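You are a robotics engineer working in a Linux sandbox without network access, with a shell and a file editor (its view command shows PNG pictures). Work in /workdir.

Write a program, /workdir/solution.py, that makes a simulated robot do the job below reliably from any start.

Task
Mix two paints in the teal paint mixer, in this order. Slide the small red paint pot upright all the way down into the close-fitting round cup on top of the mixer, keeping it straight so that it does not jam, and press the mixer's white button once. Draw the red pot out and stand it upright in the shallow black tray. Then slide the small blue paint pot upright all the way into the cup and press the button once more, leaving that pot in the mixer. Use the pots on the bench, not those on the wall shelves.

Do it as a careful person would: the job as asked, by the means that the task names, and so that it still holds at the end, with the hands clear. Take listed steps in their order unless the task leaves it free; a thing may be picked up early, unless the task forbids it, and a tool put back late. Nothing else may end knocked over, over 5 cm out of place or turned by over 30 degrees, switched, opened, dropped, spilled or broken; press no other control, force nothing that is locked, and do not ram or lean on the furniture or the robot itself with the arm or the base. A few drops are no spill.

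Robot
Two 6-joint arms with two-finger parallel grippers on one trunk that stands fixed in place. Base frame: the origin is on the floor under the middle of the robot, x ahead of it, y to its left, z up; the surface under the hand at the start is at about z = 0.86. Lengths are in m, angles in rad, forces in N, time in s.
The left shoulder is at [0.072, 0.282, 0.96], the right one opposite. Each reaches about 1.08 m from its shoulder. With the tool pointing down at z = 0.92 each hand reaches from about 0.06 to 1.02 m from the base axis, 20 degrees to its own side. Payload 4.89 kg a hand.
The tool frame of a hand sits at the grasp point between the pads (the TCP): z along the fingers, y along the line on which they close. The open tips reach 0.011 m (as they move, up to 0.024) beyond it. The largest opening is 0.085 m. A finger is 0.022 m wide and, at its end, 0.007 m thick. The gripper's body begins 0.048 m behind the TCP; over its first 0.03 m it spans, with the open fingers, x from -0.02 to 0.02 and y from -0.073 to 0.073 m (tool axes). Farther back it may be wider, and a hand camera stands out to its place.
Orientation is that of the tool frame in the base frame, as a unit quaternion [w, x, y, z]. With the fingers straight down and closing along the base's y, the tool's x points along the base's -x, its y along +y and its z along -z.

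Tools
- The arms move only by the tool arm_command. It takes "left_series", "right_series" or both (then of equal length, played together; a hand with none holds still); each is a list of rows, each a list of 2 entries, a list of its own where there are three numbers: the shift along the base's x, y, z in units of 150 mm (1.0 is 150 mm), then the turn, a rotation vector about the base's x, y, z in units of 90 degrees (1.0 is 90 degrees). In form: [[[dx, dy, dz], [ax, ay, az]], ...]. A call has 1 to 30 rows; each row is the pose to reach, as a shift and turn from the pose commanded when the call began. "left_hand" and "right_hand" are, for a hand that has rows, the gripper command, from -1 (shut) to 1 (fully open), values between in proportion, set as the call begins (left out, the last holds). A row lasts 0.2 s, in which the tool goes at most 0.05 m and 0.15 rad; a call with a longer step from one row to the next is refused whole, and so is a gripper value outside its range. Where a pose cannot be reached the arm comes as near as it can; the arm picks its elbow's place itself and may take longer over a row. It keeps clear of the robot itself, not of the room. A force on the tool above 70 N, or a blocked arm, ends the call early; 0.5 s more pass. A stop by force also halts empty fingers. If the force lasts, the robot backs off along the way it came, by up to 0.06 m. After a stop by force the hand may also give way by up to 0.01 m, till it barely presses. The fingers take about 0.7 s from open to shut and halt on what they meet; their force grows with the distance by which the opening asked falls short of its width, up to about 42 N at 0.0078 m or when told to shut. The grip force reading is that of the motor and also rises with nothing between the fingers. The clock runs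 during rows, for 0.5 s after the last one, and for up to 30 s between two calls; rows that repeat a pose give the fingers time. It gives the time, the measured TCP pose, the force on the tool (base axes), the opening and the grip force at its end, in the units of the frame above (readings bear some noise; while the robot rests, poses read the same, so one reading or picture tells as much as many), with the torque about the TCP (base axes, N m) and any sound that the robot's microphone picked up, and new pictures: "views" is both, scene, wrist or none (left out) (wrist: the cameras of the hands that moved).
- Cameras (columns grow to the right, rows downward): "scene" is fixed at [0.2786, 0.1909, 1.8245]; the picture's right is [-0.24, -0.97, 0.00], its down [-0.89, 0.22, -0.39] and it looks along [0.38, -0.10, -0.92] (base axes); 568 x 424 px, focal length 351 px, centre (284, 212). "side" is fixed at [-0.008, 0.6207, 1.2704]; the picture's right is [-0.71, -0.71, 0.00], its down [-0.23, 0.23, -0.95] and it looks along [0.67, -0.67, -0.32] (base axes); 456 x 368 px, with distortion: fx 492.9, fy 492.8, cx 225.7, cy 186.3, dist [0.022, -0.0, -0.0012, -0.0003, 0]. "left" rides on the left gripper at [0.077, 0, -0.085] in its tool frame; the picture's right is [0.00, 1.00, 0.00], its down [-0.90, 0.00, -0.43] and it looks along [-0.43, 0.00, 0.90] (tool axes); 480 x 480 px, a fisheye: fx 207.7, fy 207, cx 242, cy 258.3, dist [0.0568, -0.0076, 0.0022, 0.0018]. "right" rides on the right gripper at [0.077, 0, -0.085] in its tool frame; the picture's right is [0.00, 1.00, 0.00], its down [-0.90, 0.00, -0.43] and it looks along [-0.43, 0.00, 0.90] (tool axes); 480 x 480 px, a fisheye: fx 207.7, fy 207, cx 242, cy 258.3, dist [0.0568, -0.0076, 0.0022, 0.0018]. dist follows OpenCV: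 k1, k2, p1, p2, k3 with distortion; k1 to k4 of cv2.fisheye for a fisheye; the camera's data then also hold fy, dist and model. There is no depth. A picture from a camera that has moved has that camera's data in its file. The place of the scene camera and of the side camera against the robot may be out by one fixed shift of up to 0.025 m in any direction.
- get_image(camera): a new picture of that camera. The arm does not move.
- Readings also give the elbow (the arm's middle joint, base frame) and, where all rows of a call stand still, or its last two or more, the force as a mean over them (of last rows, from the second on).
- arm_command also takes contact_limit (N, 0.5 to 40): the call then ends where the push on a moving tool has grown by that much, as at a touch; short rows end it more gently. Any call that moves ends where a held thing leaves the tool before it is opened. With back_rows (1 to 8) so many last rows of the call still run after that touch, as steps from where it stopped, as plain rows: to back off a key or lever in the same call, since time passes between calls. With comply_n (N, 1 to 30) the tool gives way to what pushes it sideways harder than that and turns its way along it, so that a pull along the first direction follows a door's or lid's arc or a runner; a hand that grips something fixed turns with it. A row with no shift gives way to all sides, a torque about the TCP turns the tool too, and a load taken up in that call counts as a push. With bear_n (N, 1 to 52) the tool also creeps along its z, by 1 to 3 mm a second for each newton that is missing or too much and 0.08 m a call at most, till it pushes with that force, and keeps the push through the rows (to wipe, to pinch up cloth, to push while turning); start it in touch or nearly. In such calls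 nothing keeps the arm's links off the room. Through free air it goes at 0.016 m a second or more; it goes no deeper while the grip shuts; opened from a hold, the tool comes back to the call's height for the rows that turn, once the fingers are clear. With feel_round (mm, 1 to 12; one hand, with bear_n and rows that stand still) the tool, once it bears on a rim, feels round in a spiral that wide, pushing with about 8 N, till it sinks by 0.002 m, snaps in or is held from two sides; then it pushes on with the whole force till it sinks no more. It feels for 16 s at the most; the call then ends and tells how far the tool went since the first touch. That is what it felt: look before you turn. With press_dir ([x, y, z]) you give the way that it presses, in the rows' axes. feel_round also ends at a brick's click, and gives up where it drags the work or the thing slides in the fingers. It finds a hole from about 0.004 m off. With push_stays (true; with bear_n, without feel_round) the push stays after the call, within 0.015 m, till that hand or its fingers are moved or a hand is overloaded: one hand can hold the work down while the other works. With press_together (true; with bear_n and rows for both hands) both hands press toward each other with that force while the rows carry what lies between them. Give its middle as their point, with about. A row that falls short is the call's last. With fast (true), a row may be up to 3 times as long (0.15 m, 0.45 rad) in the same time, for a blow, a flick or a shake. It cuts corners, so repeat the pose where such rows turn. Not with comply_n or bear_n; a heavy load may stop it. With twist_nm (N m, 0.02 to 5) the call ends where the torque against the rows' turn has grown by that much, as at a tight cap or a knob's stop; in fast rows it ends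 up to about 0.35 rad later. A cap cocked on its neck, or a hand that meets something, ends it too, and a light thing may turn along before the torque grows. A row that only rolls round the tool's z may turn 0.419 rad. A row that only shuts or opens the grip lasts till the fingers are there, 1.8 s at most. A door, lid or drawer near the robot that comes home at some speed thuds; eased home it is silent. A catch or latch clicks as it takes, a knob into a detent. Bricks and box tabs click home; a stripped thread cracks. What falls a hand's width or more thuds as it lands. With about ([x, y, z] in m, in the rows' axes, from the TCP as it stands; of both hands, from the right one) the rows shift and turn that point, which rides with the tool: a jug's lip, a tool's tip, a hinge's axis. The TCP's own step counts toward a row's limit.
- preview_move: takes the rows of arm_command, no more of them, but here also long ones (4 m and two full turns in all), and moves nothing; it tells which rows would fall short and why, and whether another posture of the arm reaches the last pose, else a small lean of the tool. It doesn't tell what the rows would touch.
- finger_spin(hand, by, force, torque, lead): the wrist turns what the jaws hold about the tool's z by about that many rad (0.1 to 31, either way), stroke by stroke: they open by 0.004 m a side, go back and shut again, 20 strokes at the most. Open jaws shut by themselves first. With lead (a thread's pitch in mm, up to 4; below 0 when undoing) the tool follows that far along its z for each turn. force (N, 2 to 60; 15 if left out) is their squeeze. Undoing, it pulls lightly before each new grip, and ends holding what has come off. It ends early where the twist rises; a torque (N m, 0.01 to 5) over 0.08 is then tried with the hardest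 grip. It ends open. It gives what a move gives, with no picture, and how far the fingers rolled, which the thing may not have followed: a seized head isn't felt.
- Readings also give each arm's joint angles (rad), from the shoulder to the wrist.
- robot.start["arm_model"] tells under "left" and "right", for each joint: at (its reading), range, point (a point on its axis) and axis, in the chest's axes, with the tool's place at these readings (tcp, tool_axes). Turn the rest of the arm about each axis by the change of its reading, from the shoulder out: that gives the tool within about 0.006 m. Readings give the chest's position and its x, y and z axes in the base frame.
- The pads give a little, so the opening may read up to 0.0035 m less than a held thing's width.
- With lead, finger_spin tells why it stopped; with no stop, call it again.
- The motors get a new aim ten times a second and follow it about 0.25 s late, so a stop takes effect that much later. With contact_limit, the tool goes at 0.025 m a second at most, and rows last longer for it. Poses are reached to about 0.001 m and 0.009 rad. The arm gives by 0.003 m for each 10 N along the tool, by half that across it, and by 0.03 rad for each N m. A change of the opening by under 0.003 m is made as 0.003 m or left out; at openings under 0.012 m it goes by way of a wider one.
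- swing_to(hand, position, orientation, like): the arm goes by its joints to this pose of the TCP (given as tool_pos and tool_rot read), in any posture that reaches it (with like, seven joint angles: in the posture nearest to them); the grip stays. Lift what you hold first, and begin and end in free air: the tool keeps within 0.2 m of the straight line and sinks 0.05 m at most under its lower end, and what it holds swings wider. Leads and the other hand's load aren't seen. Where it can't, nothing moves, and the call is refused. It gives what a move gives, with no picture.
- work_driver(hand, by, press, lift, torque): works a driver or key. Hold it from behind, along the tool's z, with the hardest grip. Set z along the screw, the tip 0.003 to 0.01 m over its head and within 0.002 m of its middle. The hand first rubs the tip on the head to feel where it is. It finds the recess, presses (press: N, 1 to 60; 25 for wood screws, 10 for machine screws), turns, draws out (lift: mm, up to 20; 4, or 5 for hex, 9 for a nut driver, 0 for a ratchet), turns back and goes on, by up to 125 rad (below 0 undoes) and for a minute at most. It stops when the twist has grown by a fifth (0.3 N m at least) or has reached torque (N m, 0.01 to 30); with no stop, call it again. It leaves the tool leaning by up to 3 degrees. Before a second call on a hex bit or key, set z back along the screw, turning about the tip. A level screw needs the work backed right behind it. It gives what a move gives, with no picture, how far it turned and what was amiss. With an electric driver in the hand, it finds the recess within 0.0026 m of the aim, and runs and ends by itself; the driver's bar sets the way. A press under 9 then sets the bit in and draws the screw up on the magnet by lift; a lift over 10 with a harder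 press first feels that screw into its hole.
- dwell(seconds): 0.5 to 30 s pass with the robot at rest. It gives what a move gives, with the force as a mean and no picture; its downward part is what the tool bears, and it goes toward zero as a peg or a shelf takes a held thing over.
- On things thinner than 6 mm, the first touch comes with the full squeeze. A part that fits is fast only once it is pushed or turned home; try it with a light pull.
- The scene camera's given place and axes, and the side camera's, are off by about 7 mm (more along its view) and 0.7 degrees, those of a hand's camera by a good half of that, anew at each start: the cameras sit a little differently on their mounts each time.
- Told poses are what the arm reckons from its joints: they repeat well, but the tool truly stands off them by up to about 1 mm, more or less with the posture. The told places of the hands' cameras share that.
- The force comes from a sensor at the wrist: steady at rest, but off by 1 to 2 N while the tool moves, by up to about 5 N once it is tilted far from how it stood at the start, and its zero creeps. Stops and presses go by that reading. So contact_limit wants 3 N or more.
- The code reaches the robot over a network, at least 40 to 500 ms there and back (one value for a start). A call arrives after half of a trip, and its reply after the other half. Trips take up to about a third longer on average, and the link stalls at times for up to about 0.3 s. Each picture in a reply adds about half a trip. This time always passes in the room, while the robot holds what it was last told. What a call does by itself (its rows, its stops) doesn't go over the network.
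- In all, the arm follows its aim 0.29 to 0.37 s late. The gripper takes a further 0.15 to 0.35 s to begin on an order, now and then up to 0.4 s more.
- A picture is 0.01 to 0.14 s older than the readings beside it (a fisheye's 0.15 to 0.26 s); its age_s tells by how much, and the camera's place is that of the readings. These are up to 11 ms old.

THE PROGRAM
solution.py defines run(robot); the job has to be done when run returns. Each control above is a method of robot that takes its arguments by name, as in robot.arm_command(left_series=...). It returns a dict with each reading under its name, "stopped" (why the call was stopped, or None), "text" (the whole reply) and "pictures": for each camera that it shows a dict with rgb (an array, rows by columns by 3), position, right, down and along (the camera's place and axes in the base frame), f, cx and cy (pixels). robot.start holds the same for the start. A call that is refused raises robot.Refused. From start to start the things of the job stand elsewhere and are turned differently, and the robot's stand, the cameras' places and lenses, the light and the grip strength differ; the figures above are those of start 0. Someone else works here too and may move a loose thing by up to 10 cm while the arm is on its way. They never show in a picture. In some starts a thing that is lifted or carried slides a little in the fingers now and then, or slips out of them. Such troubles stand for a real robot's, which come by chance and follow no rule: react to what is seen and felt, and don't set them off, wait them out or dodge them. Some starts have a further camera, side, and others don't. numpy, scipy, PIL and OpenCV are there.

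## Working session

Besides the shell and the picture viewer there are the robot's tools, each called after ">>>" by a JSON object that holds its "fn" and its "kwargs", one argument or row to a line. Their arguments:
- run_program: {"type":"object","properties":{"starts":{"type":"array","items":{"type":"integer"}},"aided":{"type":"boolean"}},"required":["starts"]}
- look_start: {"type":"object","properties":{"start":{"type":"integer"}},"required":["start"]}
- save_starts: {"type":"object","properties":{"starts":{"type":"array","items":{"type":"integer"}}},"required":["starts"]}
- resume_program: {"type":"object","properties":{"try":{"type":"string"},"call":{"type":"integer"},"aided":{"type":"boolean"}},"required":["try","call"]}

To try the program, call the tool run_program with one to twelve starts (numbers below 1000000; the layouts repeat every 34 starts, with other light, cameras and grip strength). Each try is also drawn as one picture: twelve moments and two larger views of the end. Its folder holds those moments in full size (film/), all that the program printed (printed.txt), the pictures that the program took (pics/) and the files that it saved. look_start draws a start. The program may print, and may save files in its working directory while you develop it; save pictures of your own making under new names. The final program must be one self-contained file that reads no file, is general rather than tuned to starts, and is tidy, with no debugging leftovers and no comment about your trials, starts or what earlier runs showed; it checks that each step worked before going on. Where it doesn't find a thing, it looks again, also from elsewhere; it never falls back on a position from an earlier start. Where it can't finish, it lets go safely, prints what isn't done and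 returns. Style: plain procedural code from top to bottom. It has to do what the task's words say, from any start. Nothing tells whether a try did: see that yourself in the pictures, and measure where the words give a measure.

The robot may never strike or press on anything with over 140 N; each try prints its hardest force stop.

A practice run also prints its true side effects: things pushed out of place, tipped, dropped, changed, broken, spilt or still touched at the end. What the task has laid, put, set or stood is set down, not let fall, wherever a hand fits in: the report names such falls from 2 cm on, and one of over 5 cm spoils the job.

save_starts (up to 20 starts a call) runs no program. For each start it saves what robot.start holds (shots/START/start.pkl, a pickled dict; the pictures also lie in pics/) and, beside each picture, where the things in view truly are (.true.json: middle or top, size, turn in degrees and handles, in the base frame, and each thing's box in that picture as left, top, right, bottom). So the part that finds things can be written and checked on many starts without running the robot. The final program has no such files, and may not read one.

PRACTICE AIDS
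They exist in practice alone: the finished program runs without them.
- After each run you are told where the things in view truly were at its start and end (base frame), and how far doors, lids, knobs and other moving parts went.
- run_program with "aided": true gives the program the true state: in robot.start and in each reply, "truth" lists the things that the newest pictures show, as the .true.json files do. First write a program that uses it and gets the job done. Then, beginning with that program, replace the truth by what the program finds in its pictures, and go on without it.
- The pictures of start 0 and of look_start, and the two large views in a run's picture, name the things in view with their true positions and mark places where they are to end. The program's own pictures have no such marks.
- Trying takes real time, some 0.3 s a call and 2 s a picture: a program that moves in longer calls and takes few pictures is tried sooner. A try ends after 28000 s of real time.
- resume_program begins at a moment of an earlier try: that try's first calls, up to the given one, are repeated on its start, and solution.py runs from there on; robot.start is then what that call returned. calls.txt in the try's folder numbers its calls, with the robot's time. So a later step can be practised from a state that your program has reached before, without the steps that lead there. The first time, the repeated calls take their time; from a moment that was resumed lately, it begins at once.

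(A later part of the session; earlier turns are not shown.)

>>> {"fn": "run_program", "kwargs": {
  "starts": [1,2,3,4,5,6,7,8,9,10,12,13],
  "aided": true
}}

```text
start 1: the program ran to its end; ended at 216 s after 126 calls; force stops 0; side effects: none; picture: runs/009_start1/film.png
truly, at the start (base frame, m): bright paint pot middle [0.612, 0.081, 0.883], turned 152.0 degrees; paint mixer cup top [0.935, -0.01, 0.926], turned -90.0 degrees; paint mixer shake button middle [0.865, 0.02, 0.923], slid to -0.0 (shut 0.0, open 0.002); badge tray inside top [0.489, -0.18, 0.863], turned 0.0 degrees; bright paint pot middle [0.516, 0.209, 0.883], turned 116.0 degrees; badge tray middle [0.489, -0.18, 0.87], turned 0.0 degrees; badge press lever middle [0.798, -0.2, 1.191], turned to -0.0 degrees (shut 0.0, open 35.0); sponge middle [0.52, 0.38, 0.876]; raw dragon casting middle [0.655, 0.3, 0.913], turned -90.0 degrees; badge blank middle [0.604, -0.16, 0.862], turned -90.0 degrees; raw robot casting middle [0.655, 0.21, 0.896], turned -90.0 degrees; badge blank middle [0.604, -0.24, 0.862], turned -90.0 degrees; water jug middle [0.595, 0.52, 0.932], turned -90.0 degrees; badge press ram middle [0.82, -0.2, 1.043], slid to -0.0 (shut 0.0, open 0.087); bright paint pot middle [0.704, -0.02, 0.883], turned 0.0 degrees; curing box start button middle [0.77, 0.28, 0.903], slid to -0.0 (shut 0.0, open 0.002)
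truly, at the end (base frame, m): bright paint pot middle [0.49, -0.178, 0.887], turned -38.0 degrees; paint mixer cup top [0.935, -0.01, 0.926], turned -69.0 degrees; paint mixer shake button middle [0.865, 0.02, 0.923], slid to -0.0 (shut 0.0, open 0.002); badge tray inside top [0.489, -0.18, 0.863], turned 0.0 degrees; bright paint pot middle [0.935, -0.01, 0.949], turned -47.0 degrees; raw robot casting middle [0.655, 0.21, 0.896], turned -90.0 degrees; sponge middle [0.52, 0.38, 0.876]; raw dragon casting middle [0.655, 0.3, 0.913], turned -90.0 degrees; curing box start button middle [0.77, 0.28, 0.903], slid to -0.0 (shut 0.0, open 0.002); bright paint pot middle [0.704, -0.02, 0.883], turned 0.0 degrees; water jug middle [0.595, 0.52, 0.932], turned -90.0 degrees; night bus bagged disc middle [0.556, -0.549, 0.876], turned -86.0 degrees; slow tide bagged disc middle [0.555, -0.55, 0.865], turned -90.0 degrees
truly, parts that move: paint mixer shake button slides from 0 (shut) to 2 (open) mm: -0 at the start, -0 to 2.5 on the way, -0 at the end; badge press lever turns from 0 (shut) to 35 (open) degrees: -0 at the start, -0 to -0 on the way, -0 at the end; badge press ram slides from 0 (shut) to 87 (open) mm: -0 at the start, -0 to -0 on the way, -0 at the end; curing box start button slides from 0 (shut) to 2 (open) mm: -0 at the start, -0 to -0 on the way, -0 at the end; paint mixer spinning cup turns from 0 (shut) to 360 (open) degrees: 0 at the start, -977.2 to 331.8 on the way, -741 at the end; curing box hood turns from 0 (shut) to 85 (open) degrees: -0 at the start, -0 to -0 on the way, -0 at the end; sleeve sealer dwell knob turns from 0 (shut) to 60 (open) degrees: 0 at the start, 0 to 0 on the way, 0 at the end; ultrasonic bath start button slides from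 0 (shut) to 2 (open) mm: -0 at the start, -0 to -0 on the way, -0 at the end

start 2: the program ran to its end; ended at 204 s after 123 calls; force stops 0; side effects: none; picture: runs/009_start2/film.png
truly, at the start (base frame, m): bright paint pot middle [0.703, -0.048, 0.883], turned 115.0 degrees; paint mixer cup top [0.935, -0.01, 0.926], turned -90.0 degrees; paint mixer shake button middle [0.865, 0.02, 0.923], slid to -0.0 (shut 0.0, open 0.002); badge tray inside top [0.52, -0.125, 0.863], turned 0.0 degrees; bright paint pot middle [0.484, 0.08, 0.883], turned 63.0 degrees; badge press lever middle [0.798, -0.2, 1.191], turned to -0.0 degrees (shut 0.0, open 35.0); raw robot casting middle [0.655, 0.21, 0.896], turned -90.0 degrees; raw dragon casting middle [0.655, 0.3, 0.913], turned -90.0 degrees; sponge middle [0.52, 0.38, 0.876]; badge press ram middle [0.82, -0.2, 1.043], slid to -0.0 (shut 0.0, open 0.087); badge tray middle [0.52, -0.125, 0.87], turned 0.0 degrees; curing box start button middle [0.77, 0.28, 0.903], slid to -0.0 (shut 0.0, open 0.002); badge blank middle [0.635, -0.185, 0.862], turned -90.0 degrees; water jug middle [0.595, 0.52, 0.932], turned -90.0 degrees; badge blank middle [0.635, -0.105, 0.862], turned -90.0 degrees; bright paint pot middle [0.735, 0.035, 0.883], turned 0.0 degrees
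truly, at the end (base frame, m): bright paint pot middle [0.523, -0.123, 0.887], turned -172.0 degrees; paint mixer cup top [0.935, -0.01, 0.926], turned 135.0 degrees; paint mixer shake button middle [0.865, 0.02, 0.923], slid to -0.0 (shut 0.0, open 0.002); badge tray inside top [0.52, -0.125, 0.863], turned 0.0 degrees; bright paint pot middle [0.936, -0.009, 0.949], turned -140.0 degrees; raw robot casting middle [0.655, 0.21, 0.896], turned -90.0 degrees; sponge middle [0.52, 0.38, 0.876]; raw dragon casting middle [0.655, 0.3, 0.913], turned -90.0 degrees; curing box start button middle [0.77, 0.28, 0.903], slid to -0.0 (shut 0.0, open 0.002); bright paint pot middle [0.735, 0.035, 0.883], turned 0.0 degrees; water jug middle [0.595, 0.52, 0.932], turned -90.0 degrees; badge tray middle [0.52, -0.125, 0.87], turned 0.0 degrees; badge blank middle [0.635, -0.105, 0.862], turned -90.0 degrees; night bus bagged disc middle [0.556, -0.549, 0.876], turned -86.0 degrees; slow tide bagged disc middle [0.555, -0.55, 0.865], turned -90.0 degrees
truly, parts that move: paint mixer shake button slides from 0 (shut) to 2 (open) mm: -0 at the start, -0 to 2.5 on the way, -0 at the end; badge press lever turns from 0 (shut) to 35 (open) degrees: -0 at the start, -0 to -0 on the way, -0 at the end; badge press ram slides from 0 (shut) to 87 (open) mm: -0 at the start, -0 to -0 on the way, -0 at the end; curing box start button slides from 0 (shut) to 2 (open) mm: -0 at the start, -0 to -0 on the way, -0 at the end; paint mixer spinning cup turns from 0 (shut) to 360 (open) degrees: 0 at the start, -969.1 to 155.2 on the way, 134.8 at the end; curing box hood turns from 0 (shut) to 85 (open) degrees: -0 at the start, -0 to -0 on the way, -0 at the end; sleeve sealer dwell knob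 turns from 0 (shut) to 60 (open) degrees: 0 at the start, 0 to 0 on the way, 0 at the end

start 3: the program ran to its end; ended at 199 s after 122 calls; force stops 0; side effects: none; picture: runs/009_start3/film.png
truly, at the start (base frame, m): bright paint pot middle [0.482, 0.151, 0.883], turned 150.0 degrees; paint mixer cup top [0.935, 0.04, 0.926], turned -90.0 degrees; paint mixer shake button middle [0.865, 0.07, 0.923], slid to -0.0 (shut 0.0, open 0.002); badge tray inside top [0.47, -0.13, 0.863], turned 0.0 degrees; bright paint pot middle [0.584, 0.095, 0.883], turned 98.0 degrees; badge tray middle [0.47, -0.13, 0.87], turned 0.0 degrees; badge press lever middle [0.798, -0.15, 1.191], turned to -0.0 degrees (shut 0.0, open 35.0); badge blank middle [0.585, -0.11, 0.862], turned -90.0 degrees; badge blank middle [0.585, -0.19, 0.862], turned -90.0 degrees; raw robot casting middle [0.655, 0.26, 0.896], turned -90.0 degrees; raw dragon casting middle [0.655, 0.35, 0.913], turned -90.0 degrees; badge press ram middle [0.82, -0.15, 1.043], slid to -0.0 (shut 0.0, open 0.087); sponge middle [0.52, 0.43, 0.876]; bright paint pot middle [0.685, 0.03, 0.883], turned 0.0 degrees; curing box start button middle [0.77, 0.33, 0.903], slid to -0.0 (shut 0.0, open 0.002)
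truly, at the end (base frame, m): bright paint pot middle [0.468, -0.129, 0.887], turned 83.0 degrees; paint mixer cup top [0.935, 0.04, 0.926], turned -2.0 degrees; paint mixer shake button middle [0.865, 0.07, 0.923], slid to -0.0 (shut 0.0, open 0.002); badge tray inside top [0.47, -0.13, 0.863], turned 0.0 degrees; bright paint pot middle [0.935, 0.04, 0.949], turned -111.0 degrees; raw robot casting middle [0.655, 0.26, 0.896], turned -90.0 degrees; raw dragon casting middle [0.655, 0.35, 0.913], turned -90.0 degrees; sponge middle [0.52, 0.43, 0.876]; bright paint pot middle [0.685, 0.03, 0.883], turned 0.0 degrees; curing box start button middle [0.77, 0.33, 0.903], slid to -0.0 (shut 0.0, open 0.002); badge blank middle [0.585, -0.11, 0.862], turned -90.0 degrees; badge tray middle [0.47, -0.13, 0.87], turned 0.0 degrees; water jug middle [0.595, 0.57, 0.932], turned -90.0 degrees; night bus bagged disc middle [0.556, -0.499, 0.876], turned -86.0 degrees; disc mailer middle [0.525, -0.67, 0.868], turned -90.0 degrees
truly, parts that move: paint mixer shake button slides from 0 (shut) to 2 (open) mm: -0 at the start, -0 to 2.5 on the way, -0 at the end; badge press lever turns from 0 (shut) to 35 (open) degrees: -0 at the start, -0 to -0 on the way, -0 at the end; badge press ram slides from 0 (shut) to 87 (open) mm: -0 at the start, -0 to -0 on the way, -0 at the end; curing box start button slides from 0 (shut) to 2 (open) mm: -0 at the start, -0 to -0 on the way, -0 at the end; paint mixer spinning cup turns from 0 (shut) to 360 (open) degrees: 0 at the start, -1447 to 16.7 on the way, -1168 at the end; curing box hood turns from 0 (shut) to 85 (open) degrees: -0 at the start, -0 to -0 on the way, -0 at the end; sleeve sealer dwell knob turns from 0 (shut) to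 60 (open) degrees: 0 at the start, 0 to 0 on the way, 0 at the end

start 4: the program ran to its end; ended at 169 s after 129 calls; force stops 0; side effects: none; picture: runs/009_start4/film.png
truly, at the start (base frame, m): bright paint pot middle [0.43, 0.045, 0.883], turned 68.0 degrees; paint mixer cup top [0.935, -0.06, 0.926], turned -90.0 degrees; paint mixer shake button middle [0.865, -0.03, 0.923], slid to -0.0 (shut 0.0, open 0.002); badge tray inside top [0.582, -0.23, 0.863], turned 0.0 degrees; bright paint pot middle [0.729, -0.015, 0.883], turned 75.0 degrees; badge press lever middle [0.798, -0.25, 1.191], turned to -0.0 degrees (shut 0.0, open 35.0); raw robot casting middle [0.655, 0.16, 0.896], turned -90.0 degrees; badge tray middle [0.582, -0.23, 0.87], turned 0.0 degrees; sponge middle [0.52, 0.33, 0.876]; raw dragon casting middle [0.655, 0.25, 0.913], turned -90.0 degrees; badge press ram middle [0.82, -0.25, 1.043], slid to -0.0 (shut 0.0, open 0.087)
truly, at the end (base frame, m): bright paint pot middle [0.587, -0.228, 0.887], turned -165.0 degrees; paint mixer cup top [0.935, -0.06, 0.926], turned -1.0 degrees; paint mixer shake button middle [0.865, -0.03, 0.923], slid to -0.0 (shut 0.0, open 0.002); badge tray inside top [0.582, -0.23, 0.863], turned 0.0 degrees; bright paint pot middle [0.935, -0.06, 0.949], turned 32.0 degrees; sponge middle [0.52, 0.33, 0.876]; raw dragon casting middle [0.655, 0.25, 0.913], turned -90.0 degrees; raw robot casting middle [0.655, 0.16, 0.896], turned -90.0 degrees; water jug middle [0.595, 0.47, 0.932], turned -90.0 degrees; curing box start button middle [0.77, 0.23, 0.903], slid to -0.0 (shut 0.0, open 0.002); night bus bagged disc middle [0.556, -0.599, 0.876], turned -86.0 degrees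; slow tide bagged disc middle [0.555, -0.6, 0.865], turned -90.0 degrees
truly, parts that move: paint mixer shake button slides from 0 (shut) to 2 (open) mm: -0 at the start, -0 to 2.5 on the way, -0 at the end; badge press lever turns from 0 (shut) to 35 (open) degrees: -0 at the start, -0 to -0 on the way, -0 at the end; badge press ram slides from 0 (shut) to 87 (open) mm: -0 at the start, -0 to -0 on the way, -0 at the end; curing box start button slides from 0 (shut) to 2 (open) mm: -0 at the start, -0 to -0 on the way, -0 at the end; curing box hood turns from 0 (shut) to 85 (open) degrees: -0 at the start, -0 to -0 on the way, -0 at the end; sleeve sealer dwell knob turns from 0 (shut) to 60 (open) degrees: 0 at the start, 0 to 0 on the way, 0 at the end; paint mixer spinning cup turns from 0 (shut) to 360 (open) degrees: 0 at the start, -932.1 to 561 on the way, 270.9 at the end

start 5: the program ran to its end; ended at 180 s after 127 calls; force stops 0; side effects: none; picture: runs/009_start5/film.png
truly, at the start (base frame, m): bright paint pot middle [0.445, 0.156, 0.883], turned -27.0 degrees; paint mixer cup top [0.935, -0.06, 0.926], turned -90.0 degrees; paint mixer shake button middle [0.865, -0.03, 0.923], slid to -0.0 (shut 0.0, open 0.002); badge tray inside top [0.52, -0.192, 0.863], turned 0.0 degrees; bright paint pot middle [0.67, -0.05, 0.883], turned -91.0 degrees; badge press lever middle [0.798, -0.25, 1.191], turned to -0.0 degrees (shut 0.0, open 35.0); badge tray middle [0.52, -0.192, 0.87], turned 0.0 degrees; badge blank middle [0.635, -0.172, 0.862], turned -90.0 degrees; sponge middle [0.52, 0.33, 0.876]; badge blank middle [0.635, -0.252, 0.862], turned -90.0 degrees; badge press ram middle [0.82, -0.25, 1.043],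 slid to -0.0 (shut 0.0, open 0.087); raw robot casting middle [0.655, 0.16, 0.896], turned -90.0 degrees; raw dragon casting middle [0.655, 0.25, 0.913], turned -90.0 degrees
truly, at the end (base frame, m): bright paint pot middle [0.52, -0.191, 0.887], turned 165.0 degrees; paint mixer cup top [0.935, -0.06, 0.926], turned -88.0 degrees; paint mixer shake button middle [0.865, -0.03, 0.923], slid to -0.0 (shut 0.0, open 0.002); badge tray inside top [0.52, -0.192, 0.863], turned 0.0 degrees; bright paint pot middle [0.935, -0.059, 0.949], turned 63.0 degrees; sponge middle [0.52, 0.33, 0.876]; raw dragon casting middle [0.655, 0.25, 0.913], turned -90.0 degrees; raw robot casting middle [0.655, 0.16, 0.896], turned -90.0 degrees; water jug middle [0.595, 0.47, 0.932], turned -90.0 degrees; curing box start button middle [0.77, 0.23, 0.903], slid to -0.0 (shut 0.0, open 0.002); bright paint pot middle [0.735, -0.032, 0.883], turned 0.0 degrees; night bus bagged disc middle [0.556, -0.599, 0.876], turned -86.0 degrees; slow tide bagged disc middle [0.555, -0.6, 0.865], turned -90.0 degrees
truly, parts that move: paint mixer shake button slides from 0 (shut) to 2 (open) mm: -0 at the start, -0 to 2.5 on the way, -0 at the end; badge press lever turns from 0 (shut) to 35 (open) degrees: -0 at the start, -0 to -0 on the way, -0 at the end; badge press ram slides from 0 (shut) to 87 (open) mm: -0 at the start, -0 to -0 on the way, -0 at the end; curing box start button slides from 0 (shut) to 2 (open) mm: -0 at the start, -0 to -0 on the way, -0 at the end; curing box hood turns from 0 (shut) to 85 (open) degrees: -0 at the start, -0 to -0 on the way, -0 at the end; sleeve sealer dwell knob turns from 0 (shut) to 60 (open) degrees: 0 at the start, 0 to 0 on the way, 0 at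 the end; paint mixer spinning cup turns from 0 (shut) to 360 (open) degrees: 0 at the start, -862.8 to 489.7 on the way, -361.6 at the end

start 6: the program ran to its end; ended at 177 s after 145 calls; force stops 0; side effects: none; picture: runs/009_start6/film.png
truly, at the start (base frame, m): bright paint pot middle [0.685, -0.049, 0.883], turned -120.0 degrees; paint mixer cup top [0.935, 0.04, 0.926], turned -90.0 degrees; paint mixer shake button middle [0.865, 0.07, 0.923], slid to -0.0 (shut 0.0, open 0.002); badge tray inside top [0.571, -0.13, 0.863], turned 0.0 degrees; bright paint pot middle [0.516, 0.064, 0.883], turned 70.0 degrees; badge press lever middle [0.798, -0.15, 1.191], turned to -0.0 degrees (shut 0.0, open 35.0); raw robot casting middle [0.655, 0.26, 0.896], turned -90.0 degrees; raw dragon casting middle [0.655, 0.35, 0.913], turned -90.0 degrees; badge press ram middle [0.82, -0.15, 1.043], slid to -0.0 (shut 0.0, open 0.087); sponge middle [0.52, 0.43, 0.876]; badge tray middle [0.571, -0.13, 0.87], turned 0.0 degrees; curing box start button middle [0.77, 0.33, 0.903], slid to -0.0 (shut 0.0, open 0.002); sleeve sealer dwell knob middle [0.75, -0.375, 0.919], turned to 0.0 degrees (shut 0.0, open 60.0); badge blank middle [0.686, -0.19, 0.862], turned -90.0 degrees; bright paint pot middle [0.786, 0.03, 0.883], turned 0.0 degrees; night bus bagged disc middle [0.556, -0.499, 0.876], turned -86.0 degrees
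truly, at the end (base frame, m): bright paint pot middle [0.574, -0.129, 0.887], turned -82.0 degrees; paint mixer cup top [0.935, 0.04, 0.926], turned 86.0 degrees; paint mixer shake button middle [0.865, 0.07, 0.923], slid to -0.0 (shut 0.0, open 0.002); badge tray inside top [0.571, -0.13, 0.863], turned 0.0 degrees; bright paint pot middle [0.935, 0.039, 0.949], turned -153.0 degrees; raw robot casting middle [0.655, 0.26, 0.896], turned -90.0 degrees; raw dragon casting middle [0.655, 0.35, 0.913], turned -90.0 degrees; sponge middle [0.52, 0.43, 0.876]; curing box start button middle [0.77, 0.33, 0.903], slid to -0.0 (shut 0.0, open 0.002); bright paint pot middle [0.788, 0.031, 0.883], turned 1.0 degrees; badge tray middle [0.571, -0.13, 0.87], turned 0.0 degrees; water jug middle [0.595, 0.57, 0.932], turned -90.0 degrees; night bus bagged disc middle [0.556, -0.499, 0.876], turned -86.0 degrees; disc mailer middle [0.525, -0.67, 0.868], turned -90.0 degrees; badge blank middle [0.686, -0.11, 0.862], turned -90.0 degrees; slow tide bagged disc middle [0.555, -0.5, 0.865], turned -90.0 degrees
truly, parts that move: paint mixer shake button slides from 0 (shut) to 2 (open) mm: -0 at the start, -0 to 2.5 on the way, -0 at the end; badge press lever turns from 0 (shut) to 35 (open) degrees: -0 at the start, -0 to -0 on the way, -0 at the end; badge press ram slides from 0 (shut) to 87 (open) mm: -0 at the start, -0 to -0 on the way, -0 at the end; curing box start button slides from 0 (shut) to 2 (open) mm: -0 at the start, -0 to -0 on the way, -0 at the end; sleeve sealer dwell knob turns from 0 (shut) to 60 (open) degrees: 0 at the start, 0 to 0 on the way, 0 at the end; curing box hood turns from 0 (shut) to 85 (open) degrees: -0 at the start, -0 to -0 on the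 way, -0 at the end; paint mixer spinning cup turns from 0 (shut) to 360 (open) degrees: 0 at the start, -537.5 to 472.8 on the way, 184 at the end

start 7: the program ran to its end; ended at 165 s after 129 calls; force stops 0; side effects: none; picture: runs/009_start7/film.png
truly, at the start (base frame, m): bright paint pot middle [0.478, -0.008, 0.883], turned 165.0 degrees; paint mixer cup top [0.935, -0.01, 0.926], turned -90.0 degrees; paint mixer shake button middle [0.865, 0.02, 0.923], slid to -0.0 (shut 0.0, open 0.002); badge tray inside top [0.52, -0.273, 0.863], turned 0.0 degrees; bright paint pot middle [0.548, 0.006, 0.883], turned -111.0 degrees; badge press lever middle [0.798, -0.2, 1.191], turned to -0.0 degrees (shut 0.0, open 35.0); badge tray middle [0.52, -0.273, 0.87], turned 0.0 degrees; badge blank middle [0.635, -0.253, 0.862], turned -90.0 degrees; badge press ram middle [0.82, -0.2, 1.043], slid to -0.0 (shut 0.0, open 0.087)
truly, at the end (base frame, m): bright paint pot middle [0.52, -0.271, 0.887], turned -105.0 degrees; paint mixer cup top [0.935, -0.01, 0.926], turned -114.0 degrees; paint mixer shake button middle [0.865, 0.02, 0.923], slid to -0.0 (shut 0.0, open 0.002); badge tray inside top [0.52, -0.273, 0.863], turned 0.0 degrees; bright paint pot middle [0.935, -0.009, 0.949], turned 135.0 degrees; raw robot casting middle [0.655, 0.21, 0.896], turned -90.0 degrees; sponge middle [0.52, 0.38, 0.876]; raw dragon casting middle [0.655, 0.3, 0.913], turned -90.0 degrees; curing box start button middle [0.77, 0.28, 0.903], slid to -0.0 (shut 0.0, open 0.002); water jug middle [0.595, 0.52, 0.932], turned -90.0 degrees; night bus bagged disc middle [0.556, -0.549, 0.876], turned -86.0 degrees; slow tide bagged disc middle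 [0.555, -0.55, 0.865], turned -90.0 degrees
truly, parts that move: paint mixer shake button slides from 0 (shut) to 2 (open) mm: -0 at the start, -0 to 2.5 on the way, -0 at the end; badge press lever turns from 0 (shut) to 35 (open) degrees: -0 at the start, -0 to -0 on the way, -0 at the end; badge press ram slides from 0 (shut) to 87 (open) mm: -0 at the start, -0 to -0 on the way, -0 at the end; curing box start button slides from 0 (shut) to 2 (open) mm: -0 at the start, -0 to -0 on the way, -0 at the end; paint mixer spinning cup turns from 0 (shut) to 360 (open) degrees: 0 at the start, -2023.2 to 0.1 on the way, -1776.3 at the end; curing box hood turns from 0 (shut) to 85 (open) degrees: -0 at the start, -0 to -0 on the way, -0 at the end; sleeve sealer dwell knob turns from 0 (shut) to 60 (open) degrees: 0 at the start, 0 to 0 on the way, 0 at the end

start 8: the program ran to its end; ended at 185 s after 129 calls; force stops 0; side effects: none; picture: runs/009_start8/film.png
truly, at the start (base frame, m): bright paint pot middle [0.736, -0.033, 0.883], turned 158.0 degrees; paint mixer cup top [0.985, 0.04, 0.926], turned -90.0 degrees; paint mixer shake button middle [0.915, 0.07, 0.923], slid to -0.0 (shut 0.0, open 0.002); badge tray inside top [0.523, -0.13, 0.863], turned 0.0 degrees; bright paint pot middle [0.586, 0.092, 0.883], turned 65.0 degrees; sponge middle [0.57, 0.43, 0.876]; raw robot casting middle [0.705, 0.26, 0.896], turned -90.0 degrees; raw dragon casting middle [0.705, 0.35, 0.913], turned -90.0 degrees; badge tray middle [0.523, -0.13, 0.87], turned 0.0 degrees; water jug middle [0.645, 0.57, 0.932], turned -90.0 degrees; badge press lever middle [0.848, -0.15, 1.191], turned to -0.0 degrees (shut 0.0, open 35.0)
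truly, at the end (base frame, m): bright paint pot middle [0.523, -0.13, 0.887], turned 71.0 degrees; paint mixer cup top [0.985, 0.04, 0.926], turned -92.0 degrees; paint mixer shake button middle [0.915, 0.07, 0.923], slid to -0.0 (shut 0.0, open 0.002); badge tray inside top [0.523, -0.13, 0.863], turned 0.0 degrees; bright paint pot middle [0.985, 0.04, 0.949], turned 149.0 degrees; raw robot casting middle [0.705, 0.26, 0.896], turned -90.0 degrees; sponge middle [0.57, 0.43, 0.876]; raw dragon casting middle [0.705, 0.35, 0.913], turned -90.0 degrees; bright paint pot middle [0.738, 0.03, 0.883], turned 0.0 degrees; badge tray middle [0.523, -0.13, 0.87], turned 0.0 degrees; curing box start button middle [0.82, 0.33, 0.903], slid to -0.0 (shut 0.0, open 0.002); badge blank middle [0.638, -0.11, 0.862], turned -90.0 degrees
truly, parts that move: paint mixer shake button slides from 0 (shut) to 2 (open) mm: -0 at the start, -0 to 2.5 on the way, -0 at the end; badge press lever turns from 0 (shut) to 35 (open) degrees: -0 at the start, -0 to -0 on the way, -0 at the end; badge press ram slides from 0 (shut) to 87 (open) mm: -0 at the start, -0 to -0 on the way, -0 at the end; curing box start button slides from 0 (shut) to 2 (open) mm: -0 at the start, -0 to -0 on the way, -0 at the end; paint mixer spinning cup turns from 0 (shut) to 360 (open) degrees: 0 at the start, -215.6 to 1801.7 on the way, 1801.7 at the end; curing box hood turns from 0 (shut) to 85 (open) degrees: -0 at the start, -0 to -0 on the way, -0 at the end; sleeve sealer dwell knob turns from 0 (shut) to 60 (open) degrees: 0 at the start, 0 to 0 on the way, 0 at the end; sleeve sealer bar turns from 0 (shut) to 25 (open) degrees: -0 at the start, -0 to -0 on the way, -0 at the end

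start 9: the program ran to its end; ended at 212 s after 125 calls; force stops 0; side effects: none; picture: runs/009_start9/film.png
truly, at the start (base frame, m): bright paint pot middle [0.62, 0.236, 0.883], turned 39.0 degrees; paint mixer cup top [0.985, -0.01, 0.926], turned -90.0 degrees; paint mixer shake button middle [0.915, 0.02, 0.923], slid to -0.0 (shut 0.0, open 0.002); badge tray inside top [0.57, -0.21, 0.863], turned 0.0 degrees; bright paint pot middle [0.482, 0.092, 0.883], turned 10.0 degrees; badge press lever middle [0.848, -0.2, 1.191], turned to -0.0 degrees (shut 0.0, open 35.0); badge tray middle [0.57, -0.21, 0.87], turned 0.0 degrees; badge blank middle [0.685, -0.27, 0.862], turned -90.0 degrees; badge blank middle [0.685, -0.19, 0.862], turned -90.0 degrees; badge press ram middle [0.87, -0.2, 1.043], slid to -0.0 (shut 0.0, open 0.087); sponge middle [0.57, 0.38, 0.876]; raw robot casting middle [0.705, 0.21, 0.896], turned -90.0 degrees
truly, at the end (base frame, m): bright paint pot middle [0.571, -0.21, 0.887], turned -140.0 degrees; paint mixer cup top [0.985, -0.01, 0.926], turned -69.0 degrees; paint mixer shake button middle [0.915, 0.02, 0.923], slid to -0.0 (shut 0.0, open 0.002); badge tray inside top [0.57, -0.21, 0.863], turned 0.0 degrees; bright paint pot middle [0.985, -0.01, 0.949], turned -165.0 degrees; sponge middle [0.57, 0.38, 0.876]; raw robot casting middle [0.705, 0.21, 0.896], turned -90.0 degrees; raw dragon casting middle [0.705, 0.3, 0.913], turned -90.0 degrees; curing box start button middle [0.82, 0.28, 0.903], slid to -0.0 (shut 0.0, open 0.002); water jug middle [0.645, 0.52, 0.932], turned -90.0 degrees
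truly, parts that move: paint mixer shake button slides from 0 (shut) to 2 (open) mm: -0 at the start, -0 to 2.5 on the way, -0 at the end; badge press lever turns from 0 (shut) to 35 (open) degrees: -0 at the start, -0 to -0 on the way, -0 at the end; badge press ram slides from 0 (shut) to 87 (open) mm: -0 at the start, -0 to -0 on the way, -0 at the end; curing box start button slides from 0 (shut) to 2 (open) mm: -0 at the start, -0 to -0 on the way, -0 at the end; curing box hood turns from 0 (shut) to 85 (open) degrees: -0 at the start, -0 to -0 on the way, -0 at the end; sleeve sealer dwell knob turns from 0 (shut) to 60 (open) degrees: 0 at the start, 0 to 0 on the way, 0 at the end; paint mixer spinning cup turns from 0 (shut) to 360 (open) degrees: 0 at the start, -0.6 to 1059.3 on the way, 1059.3 at the end; ultrasonic bath start button slides from 0 (shut) to 2 (open) mm: -0 at the start, -0 to -0 on the way, -0 at the end

start 10: the program ran to its end; ended at 212 s after 127 calls; force stops 0; side effects: none; picture: runs/009_start10/film.png
truly, at the start (base frame, m): bright paint pot middle [0.395, 0.177, 0.883], turned 81.0 degrees; paint mixer cup top [0.885, -0.06, 0.926], turned -90.0 degrees; paint mixer shake button middle [0.815, -0.03, 0.923], slid to -0.0 (shut 0.0, open 0.002); badge tray inside top [0.47, -0.141, 0.863], turned 0.0 degrees; bright paint pot middle [0.501, 0.05, 0.883], turned 132.0 degrees; badge press lever middle [0.748, -0.25, 1.191], turned to -0.0 degrees (shut 0.0, open 35.0); badge press ram middle [0.77, -0.25, 1.043], slid to -0.0 (shut 0.0, open 0.087); badge blank middle [0.585, -0.201, 0.862], turned -90.0 degrees; badge tray middle [0.47, -0.141, 0.87], turned 0.0 degrees; badge blank middle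 [0.585, -0.121, 0.862], turned -90.0 degrees; raw dragon casting middle [0.605, 0.25, 0.913], turned -90.0 degrees; raw robot casting middle [0.605, 0.16, 0.896], turned -90.0 degrees; sponge middle [0.47, 0.33, 0.876]; curing box start button middle [0.72, 0.23, 0.903], slid to -0.0 (shut 0.0, open 0.002); water jug middle [0.545, 0.47, 0.932], turned -90.0 degrees; sleeve sealer dwell knob middle [0.7, -0.475, 0.919], turned to 0.0 degrees (shut 0.0, open 60.0)
truly, at the end (base frame, m): bright paint pot middle [0.468, -0.142, 0.887], turned -24.0 degrees; paint mixer cup top [0.885, -0.06, 0.926], turned 54.0 degrees; paint mixer shake button middle [0.815, -0.03, 0.923], slid to -0.0 (shut 0.0, open 0.002); badge tray inside top [0.47, -0.141, 0.863], turned 0.0 degrees; bright paint pot middle [0.885, -0.059, 0.949], turned 22.0 degrees; raw dragon casting middle [0.605, 0.25, 0.913], turned -90.0 degrees; raw robot casting middle [0.605, 0.16, 0.896], turned -90.0 degrees; sponge middle [0.47, 0.33, 0.876]; curing box start button middle [0.72, 0.23, 0.903], slid to -0.0 (shut 0.0, open 0.002); water jug middle [0.545, 0.47, 0.932], turned -90.0 degrees; bright paint pot middle [0.685, 0.019, 0.883], turned 0.0 degrees; curing box hood middle [0.864, 0.16, 0.985], turned to -0.0 degrees (shut 0.0, open 85.0); night bus bagged disc middle [0.506, -0.599, 0.876], turned -86.0 degrees; ultrasonic bath start button middle [0.792, 0.435, 0.963], slid to -0.0 (shut 0.0, open 0.002); badge blank middle [0.585, -0.121, 0.862], turned -90.0 degrees; badge tray middle [0.47, -0.141, 0.87], turned 0.0 degrees
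truly, parts that move: paint mixer shake button slides from 0 (shut) to 2 (open) mm: -0 at the start, -0 to 2.5 on the way, -0 at the end; badge press lever turns from 0 (shut) to 35 (open) degrees: -0 at the start, -0 to -0 on the way, -0 at the end; badge press ram slides from 0 (shut) to 87 (open) mm: -0 at the start, -0 to -0 on the way, -0 at the end; curing box start button slides from 0 (shut) to 2 (open) mm: -0 at the start, -0 to -0 on the way, -0 at the end; sleeve sealer dwell knob turns from 0 (shut) to 60 (open) degrees: 0 at the start, 0 to 0 on the way, 0 at the end; curing box hood turns from 0 (shut) to 85 (open) degrees: -0 at the start, -0 to -0 on the way, -0 at the end; ultrasonic bath start button slides from 0 (shut) to 2 (open) mm: -0 at the start, -0 to -0 on the way, -0 at the end; paint mixer spinning cup turns from 0 (shut) to 360 (open) degrees: 0 at the start, -1300.6 to 670.2 on the way, -503.7 at the end

start 12: the program ran to its end; ended at 200 s after 125 calls; force stops 0; side effects: none; picture: runs/009_start12/film.png
truly, at the start (base frame, m): bright paint pot middle [0.468, 0.162, 0.883], turned -147.0 degrees; paint mixer cup top [0.935, -0.06, 0.926], turned -90.0 degrees; paint mixer shake button middle [0.865, -0.03, 0.923], slid to -0.0 (shut 0.0, open 0.002); badge tray inside top [0.52, -0.149, 0.863], turned 0.0 degrees; bright paint pot middle [0.449, 0.094, 0.883], turned -23.0 degrees; badge press lever middle [0.798, -0.25, 1.191], turned to -0.0 degrees (shut 0.0, open 35.0); sponge middle [0.52, 0.33, 0.876]; raw dragon casting middle [0.655, 0.25, 0.913], turned -90.0 degrees; raw robot casting middle [0.655, 0.16, 0.896], turned -90.0 degrees; badge press ram middle [0.82, -0.25, 1.043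], slid to -0.0 (shut 0.0, open 0.087); badge tray middle [0.52, -0.149, 0.87], turned 0.0 degrees; water jug middle [0.595, 0.47, 0.932], turned -90.0 degrees; badge blank middle [0.635, -0.209, 0.862], turned -90.0 degrees; curing box start button middle [0.77, 0.23, 0.903], slid to -0.0 (shut 0.0, open 0.002); badge blank middle [0.635, -0.129, 0.862], turned -90.0 degrees; bright paint pot middle [0.735, 0.011, 0.883], turned 0.0 degrees
truly, at the end (base frame, m): bright paint pot middle [0.519, -0.15, 0.887], turned 71.0 degrees; paint mixer cup top [0.935, -0.06, 0.926], turned 169.0 degrees; paint mixer shake button middle [0.865, -0.03, 0.923], slid to -0.0 (shut 0.0, open 0.002); badge tray inside top [0.52, -0.149, 0.863], turned 0.0 degrees; bright paint pot middle [0.935, -0.06, 0.949], turned 14.0 degrees; sponge middle [0.52, 0.33, 0.876]; raw dragon casting middle [0.655, 0.25, 0.913], turned -90.0 degrees; raw robot casting middle [0.655, 0.16, 0.896], turned -90.0 degrees; water jug middle [0.595, 0.47, 0.932], turned -90.0 degrees; curing box start button middle [0.77, 0.23, 0.903], slid to -0.0 (shut 0.0, open 0.002); bright paint pot middle [0.735, 0.011, 0.883], turned 0.0 degrees; badge tray middle [0.52, -0.149, 0.87], turned 0.0 degrees; night bus bagged disc middle [0.556, -0.599, 0.876], turned -86.0 degrees; badge blank middle [0.635, -0.129, 0.862], turned -90.0 degrees; slow tide bagged disc middle [0.555, -0.6, 0.865], turned -90.0 degrees
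truly, parts that move: paint mixer shake button slides from 0 (shut) to 2 (open) mm: -0 at the start, -0 to 2.5 on the way, -0 at the end; badge press lever turns from 0 (shut) to 35 (open) degrees: -0 at the start, -0 to -0 on the way, -0 at the end; badge press ram slides from 0 (shut) to 87 (open) mm: -0 at the start, -0 to -0 on the way, -0 at the end; curing box start button slides from 0 (shut) to 2 (open) mm: -0 at the start, -0 to -0 on the way, -0 at the end; curing box hood turns from 0 (shut) to 85 (open) degrees: -0 at the start, -0 to -0 on the way, -0 at the end; paint mixer spinning cup turns from 0 (shut) to 360 (open) degrees: 0 at the start, -1160.5 to 0.8 on the way, -258.5 at the end; sleeve sealer dwell knob turns from 0 (shut) to 60 (open) degrees: 0 at the start, 0 to 0 on the way, 0 at the end

start 13: the program ran to its end; ended at 184 s after 125 calls; force stops 0; side effects: none; picture: runs/009_start13/film.png
truly, at the start (base frame, m): bright paint pot middle [0.499, 0.202, 0.883], turned -126.0 degrees; paint mixer cup top [0.935, -0.06, 0.926], turned -90.0 degrees; paint mixer shake button middle [0.865, -0.03, 0.923], slid to -0.0 (shut 0.0, open 0.002); badge tray inside top [0.52, -0.268, 0.863], turned 0.0 degrees; bright paint pot middle [0.563, 0.038, 0.883], turned -89.0 degrees; sponge middle [0.52, 0.33, 0.876]; raw robot casting middle [0.655, 0.16, 0.896], turned -90.0 degrees; raw dragon casting middle [0.655, 0.25, 0.913], turned -90.0 degrees
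truly, at the end (base frame, m): bright paint pot middle [0.52, -0.267, 0.887], turned 91.0 degrees; paint mixer cup top [0.935, -0.06, 0.926], turned 133.0 degrees; paint mixer shake button middle [0.865, -0.03, 0.923], slid to -0.0 (shut 0.0, open 0.002); badge tray inside top [0.52, -0.268, 0.863], turned 0.0 degrees; bright paint pot middle [0.935, -0.061, 0.949], turned -93.0 degrees; sponge middle [0.52, 0.33, 0.876]; raw dragon casting middle [0.655, 0.25, 0.913], turned -90.0 degrees; raw robot casting middle [0.655, 0.16, 0.896], turned -90.0 degrees; water jug middle [0.595, 0.47, 0.932], turned -90.0 degrees; curing box start button middle [0.77, 0.23, 0.903], slid to -0.0 (shut 0.0, open 0.002); night bus bagged disc middle [0.556, -0.599, 0.876], turned -86.0 degrees; slow tide bagged disc middle [0.555, -0.6, 0.865], turned -90.0 degrees
truly, parts that move: paint mixer shake button slides from 0 (shut) to 2 (open) mm: -0 at the start, -0 to 2.5 on the way, -0 at the end; curing box start button slides from 0 (shut) to 2 (open) mm: -0 at the start, -0 to -0 on the way, -0 at the end; badge press ram slides from 0 (shut) to 87 (open) mm: -0 at the start, -0 to -0 on the way, -0 at the end; badge press lever turns from 0 (shut) to 35 (open) degrees: -0 at the start, -0 to -0 on the way, -0 at the end; curing box hood turns from 0 (shut) to 85 (open) degrees: -0 at the start, -0 to -0 on the way, -0 at the end; paint mixer spinning cup turns from 0 (shut) to 360 (open) degrees: 0 at the start, -310.1 to 992.2 on the way, 137.3 at the end; sleeve sealer dwell knob turns from 0 (shut) to 60 (open) degrees: 0 at the start, 0 to 0 on the way, 0 at the end; ultrasonic bath start button slides from 0 (shut) to 2 (open) mm: -0 at the start, -0 to -0 on the way,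 -0 at the end
```

```bash
cd /workdir && python rep.py '00[89]'
```

```text
008_start0 pick 2 grasp 3 lower ['T', 'T', 'T'] none 0 offz [1, 0, 0] click F ['3.8', '3.8'] dwell 10 
009_start1 pick 2 grasp 3 lower ['T', 'T', 'T'] none 0 offz [1, 2, 0] click F ['5.9', '4.2'] dwell 10 
009_start2 pick 2 grasp 3 lower ['T', 'T', 'T'] none 0 offz [1, 2, 1] click F ['3.0', '2.7'] dwell 10 
009_start3 pick 2 grasp 3 lower ['T', 'T', 'T'] none 0 offz [1, 2, 1] click F ['3.1', '3.0'] dwell 10 
009_start4 pick 2 grasp 3 lower ['T', 'T', 'T'] none 0 offz [1, -4, -5] click F ['4.0', '3.8'] dwell 12 
009_start5 pick 2 grasp 3 lower ['T', 'T', 'T'] none 0 offz [0, 0, 0] click F ['2.5', '3.2'] dwell 11 
009_start6 pick 2 grasp 6 lower ['T', 'T', 'T'] none 0 offz [1, 2, 1] click F ['3.7', '3.5'] dwell 12 
009_start7 pick 2 grasp 3 lower ['T', 'T', 'T'] none 0 offz [1, -5, 0] click F ['6.9', '6.7'] dwell 12 
009_start8 pick 2 grasp 3 lower ['T', 'T', 'T'] none 1 offz [-1, 0, 0] click F ['6.6', '6.1'] dwell 11 
009_start9 pick 2 grasp 3 lower ['T', 'T', 'T'] none 0 offz [0, 1, 0] click F ['0.7', '1.9'] dwell 10 
009_start10 pick 2 grasp 3 lower ['T', 'T', 'T'] none 0 offz [-2, -2, -4] click F ['4.6', '5.6'] dwell 10 
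009_start12 pick 2 grasp 3 lower ['T', 'T', 'T'] none 0 offz [0, 0, -1] click F ['2.5', '2.6'] dwell 10 
009_start13 pick 2 grasp 3 lower ['T', 'T', 'T'] none 0 offz [0, 2, -1] click F ['0.9', '1.2'] dwell 10 
008_start14 pick 2 grasp 3 lower ['T', 'T', 'T'] none 0 offz [1, 0, 1] click F ['4.4', '3.6'] dwell 12 
```

View /workdir/v/m.png

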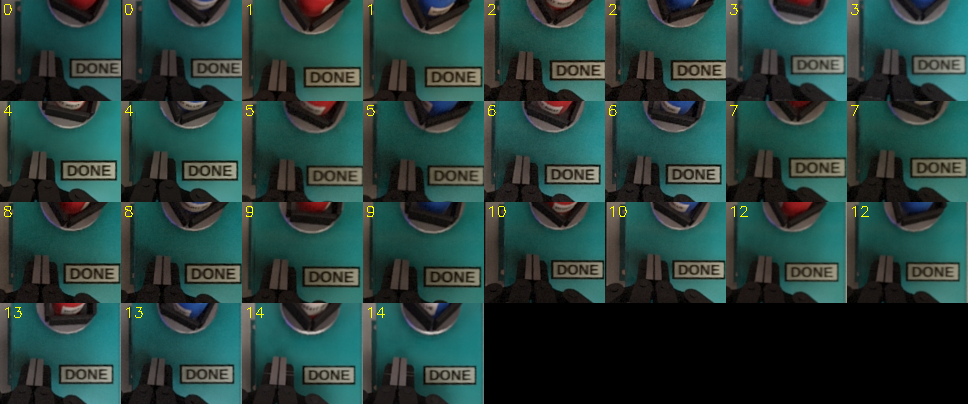

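```bash
cd /workdir && grep -n -B3 -A1 '= None' runs/009_start8/log.txt | cut -c1-170; echo; awk '/pick_from_bench red/,/lower red/' runs/009_start6/log.txt | cut -c1-190; grep -c grasp runs/009_start6/log.txt
```

```text
36-   #23 pic 9 left
37-   #24 arm_c t 40.3 [0.6599, -0.3368, 1.044] F [2.4, 0.3, 3.0] gap 0.0492 
38-   #25 pic 10 left
39:   -> find_lid red [ 0.789 -0.433  0.906] = None
40-   #26 arm_c t 43.6 [0.6744, -0.0307, 1.0208] F [2.0, 0.2, 3.3] gap 0.0492 

  pick_from_bench red
   #22 arm_c t 33.2 [0.4199, 0.0001, 1.13] F [-1.5, -0.9, 0.6] gap 0.0853 
   #23 pic 9 left
   #24 arm_c t 36.0 [0.6233, -0.0498, 1.0194] F [-2.3, -0.6, 0.7] gap 0.0491 
   #25 pic 10 left ([0.685, -0.049, 0.883], 0)
   -> find_lid red [ 0.683 -0.05   0.906] = [ 0.685  -0.0493  0.9072]
   grasp red [ 0.685  -0.0493  0.906 ] 0.000
    #26 arm_c t 37.7 [0.6777, -0.05, 0.9447] F [-2.6, -0.7, 1.4] gap 0.0491 
    #27 pic 11 left ([0.758, -0.005, 0.883], 0)
    -> find_lid red [ 0.685  -0.0493  0.906 ] = [ 0.7564 -0.0075  0.9068]
    #28 arm_c t 39.5 [0.6778, -0.0501, 1.0204] F [-2.5, -0.7, 1.2] gap 0.0491 
   -> grasp = [ 0.7564 -0.0075  0.9068]
   #29 arm_c t 40.8 [0.6961, -0.0075, 1.0198] F [-2.3, -1.3, 1.2] gap 0.0491 
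   #30 pic 12 left ([0.758, -0.005, 0.883], 0)
   -> find_lid red [ 0.7564 -0.0075  0.906 ] = [ 0.7581 -0.0057  0.9049]
   grasp red [ 0.7581 -0.0057  0.906 ] 0.000
    #31 arm_c t 42.5 [0.7516, -0.0052, 0.9442] F [-2.3, -0.9, 1.4] gap 0.0491 
    #32 pic 13 left ([0.758, -0.005, 0.883], 0)
    -> find_lid red [ 0.7581 -0.0057  0.906 ] = [ 0.7577 -0.0059  0.9062]
    #33 arm_c t 44.9 [0.7509, -0.006, 0.9174] F [-2.2, -1.1, 1.5] gap 0.0491 stopped in row 2 (left hand): the force on the tool changed by as much as was asked; the c
    #34 pic 14 left ([0.758, -0.005, 0.883], 0)
    -> find_lid red [ 0.7577 -0.0059  0.906 ] = [ 0.7579 -0.0062  0.9063]
    #35 arm_c t 46.9 [0.7507, -0.0059, 1.02] F [-2.6, -1.2, 1.2] gap 0.0491 
   -> grasp = [ 0.7579 -0.0062  0.9063]
   #36 arm_c t 48.2 [0.6975, -0.0064, 1.0201] F [-1.8, -0.7, 1.2] gap 0.0491 
   #37 pic 15 left ([0.758, -0.005, 0.883], 0)
   -> find_lid red [ 0.7579 -0.0062  0.906 ] = [ 0.7582 -0.0058  0.9055]
   grasp red [ 0.7582 -0.0058  0.906 ] 0.000
    #38 arm_c t 49.9 [0.7516, -0.0051, 0.9441] F [-3.0, -1.2, 1.3] gap 0.0491 
    #39 pic 16 left ([0.758, -0.005, 0.883], 0)
    -> find_lid red [ 0.7582 -0.0058  0.906 ] = [ 0.7575 -0.006   0.9058]
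    #40 arm_c t 52.3 [0.7511, -0.0067, 0.9168] F [-1.1, -1.1, 1.4] gap 0.0491 stopped in row 2 (left hand): the force on the tool changed by as much as was asked; the c
    #41 pic 17 left ([0.758, -0.005, 0.883], 0) ([0.788, 0.031, 0.883], 0)
    -> find_lid red [ 0.7575 -0.006   0.906 ] = [ 0.758  -0.0058  0.9047]
    #42 arm_c t 54.5 [0.7509, -0.0066, 1.0199] F [-2.2, -0.9, 0.9] gap 0.0491 
   -> grasp = [ 0.758  -0.0058  0.9047]
   #43 arm_c t 55.8 [0.6976, -0.0055, 1.0198] F [-2.0, -1.1, 0.9] gap 0.0491 
   #44 pic 18 left ([0.758, -0.005, 0.883], 0) ([0.788, 0.031, 0.883], 0)
   -> find_lid red [ 0.758  -0.0058  0.906 ] = [ 0.758  -0.0057  0.9058]
   grasp red [ 0.758  -0.0057  0.906 ] 0.000
    #45 arm_c t 57.5 [0.7509, -0.0059, 0.9438] F [-2.5, -1.0, 1.5] gap 0.0491 
    #46 pic 19 left ([0.758, -0.005, 0.883], 0) ([0.788, 0.031, 0.883], 0)
    -> find_lid red [ 0.758  -0.0057  0.906 ] = [ 0.7575 -0.0057  0.9053]
    #47 arm_c t 60.2 [0.7511, -0.0055, 0.9043] F [-2.3, -1.1, 1.6] gap 0.0491 
    #48 pic 20 left ([0.758, -0.005, 0.883], 0) ([0.788, 0.031, 0.883], 0)
    -> find_lid red [ 0.7575 -0.0057  0.906 ] = [ 0.758  -0.0062  0.9058]
    #49 arm_c t 62.8 [0.7512, -0.0055, 0.9045] F [-1.5, -1.4, 1.7] gap 0.0328 
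    #50 arm_c t 64.7 [0.751, -0.0053, 1.0198] F [-2.1, -1.0, 1.0] gap 0.0328 
   -> grasp = [ 0.758  -0.0062  0.906 ]
  #51 arm_c t 66.0 [0.735, 0.0393, 1.0257] F [-2.2, -1.2, 0.9] gap 0.0328 
  #52 arm_c t 68.1 [0.9278, 0.0399, 1.0098] F [-2.5, -0.9, 1.4] gap 0.0328 
  lower red [0.935  0.0395 0.926 ] -4.000
12
```

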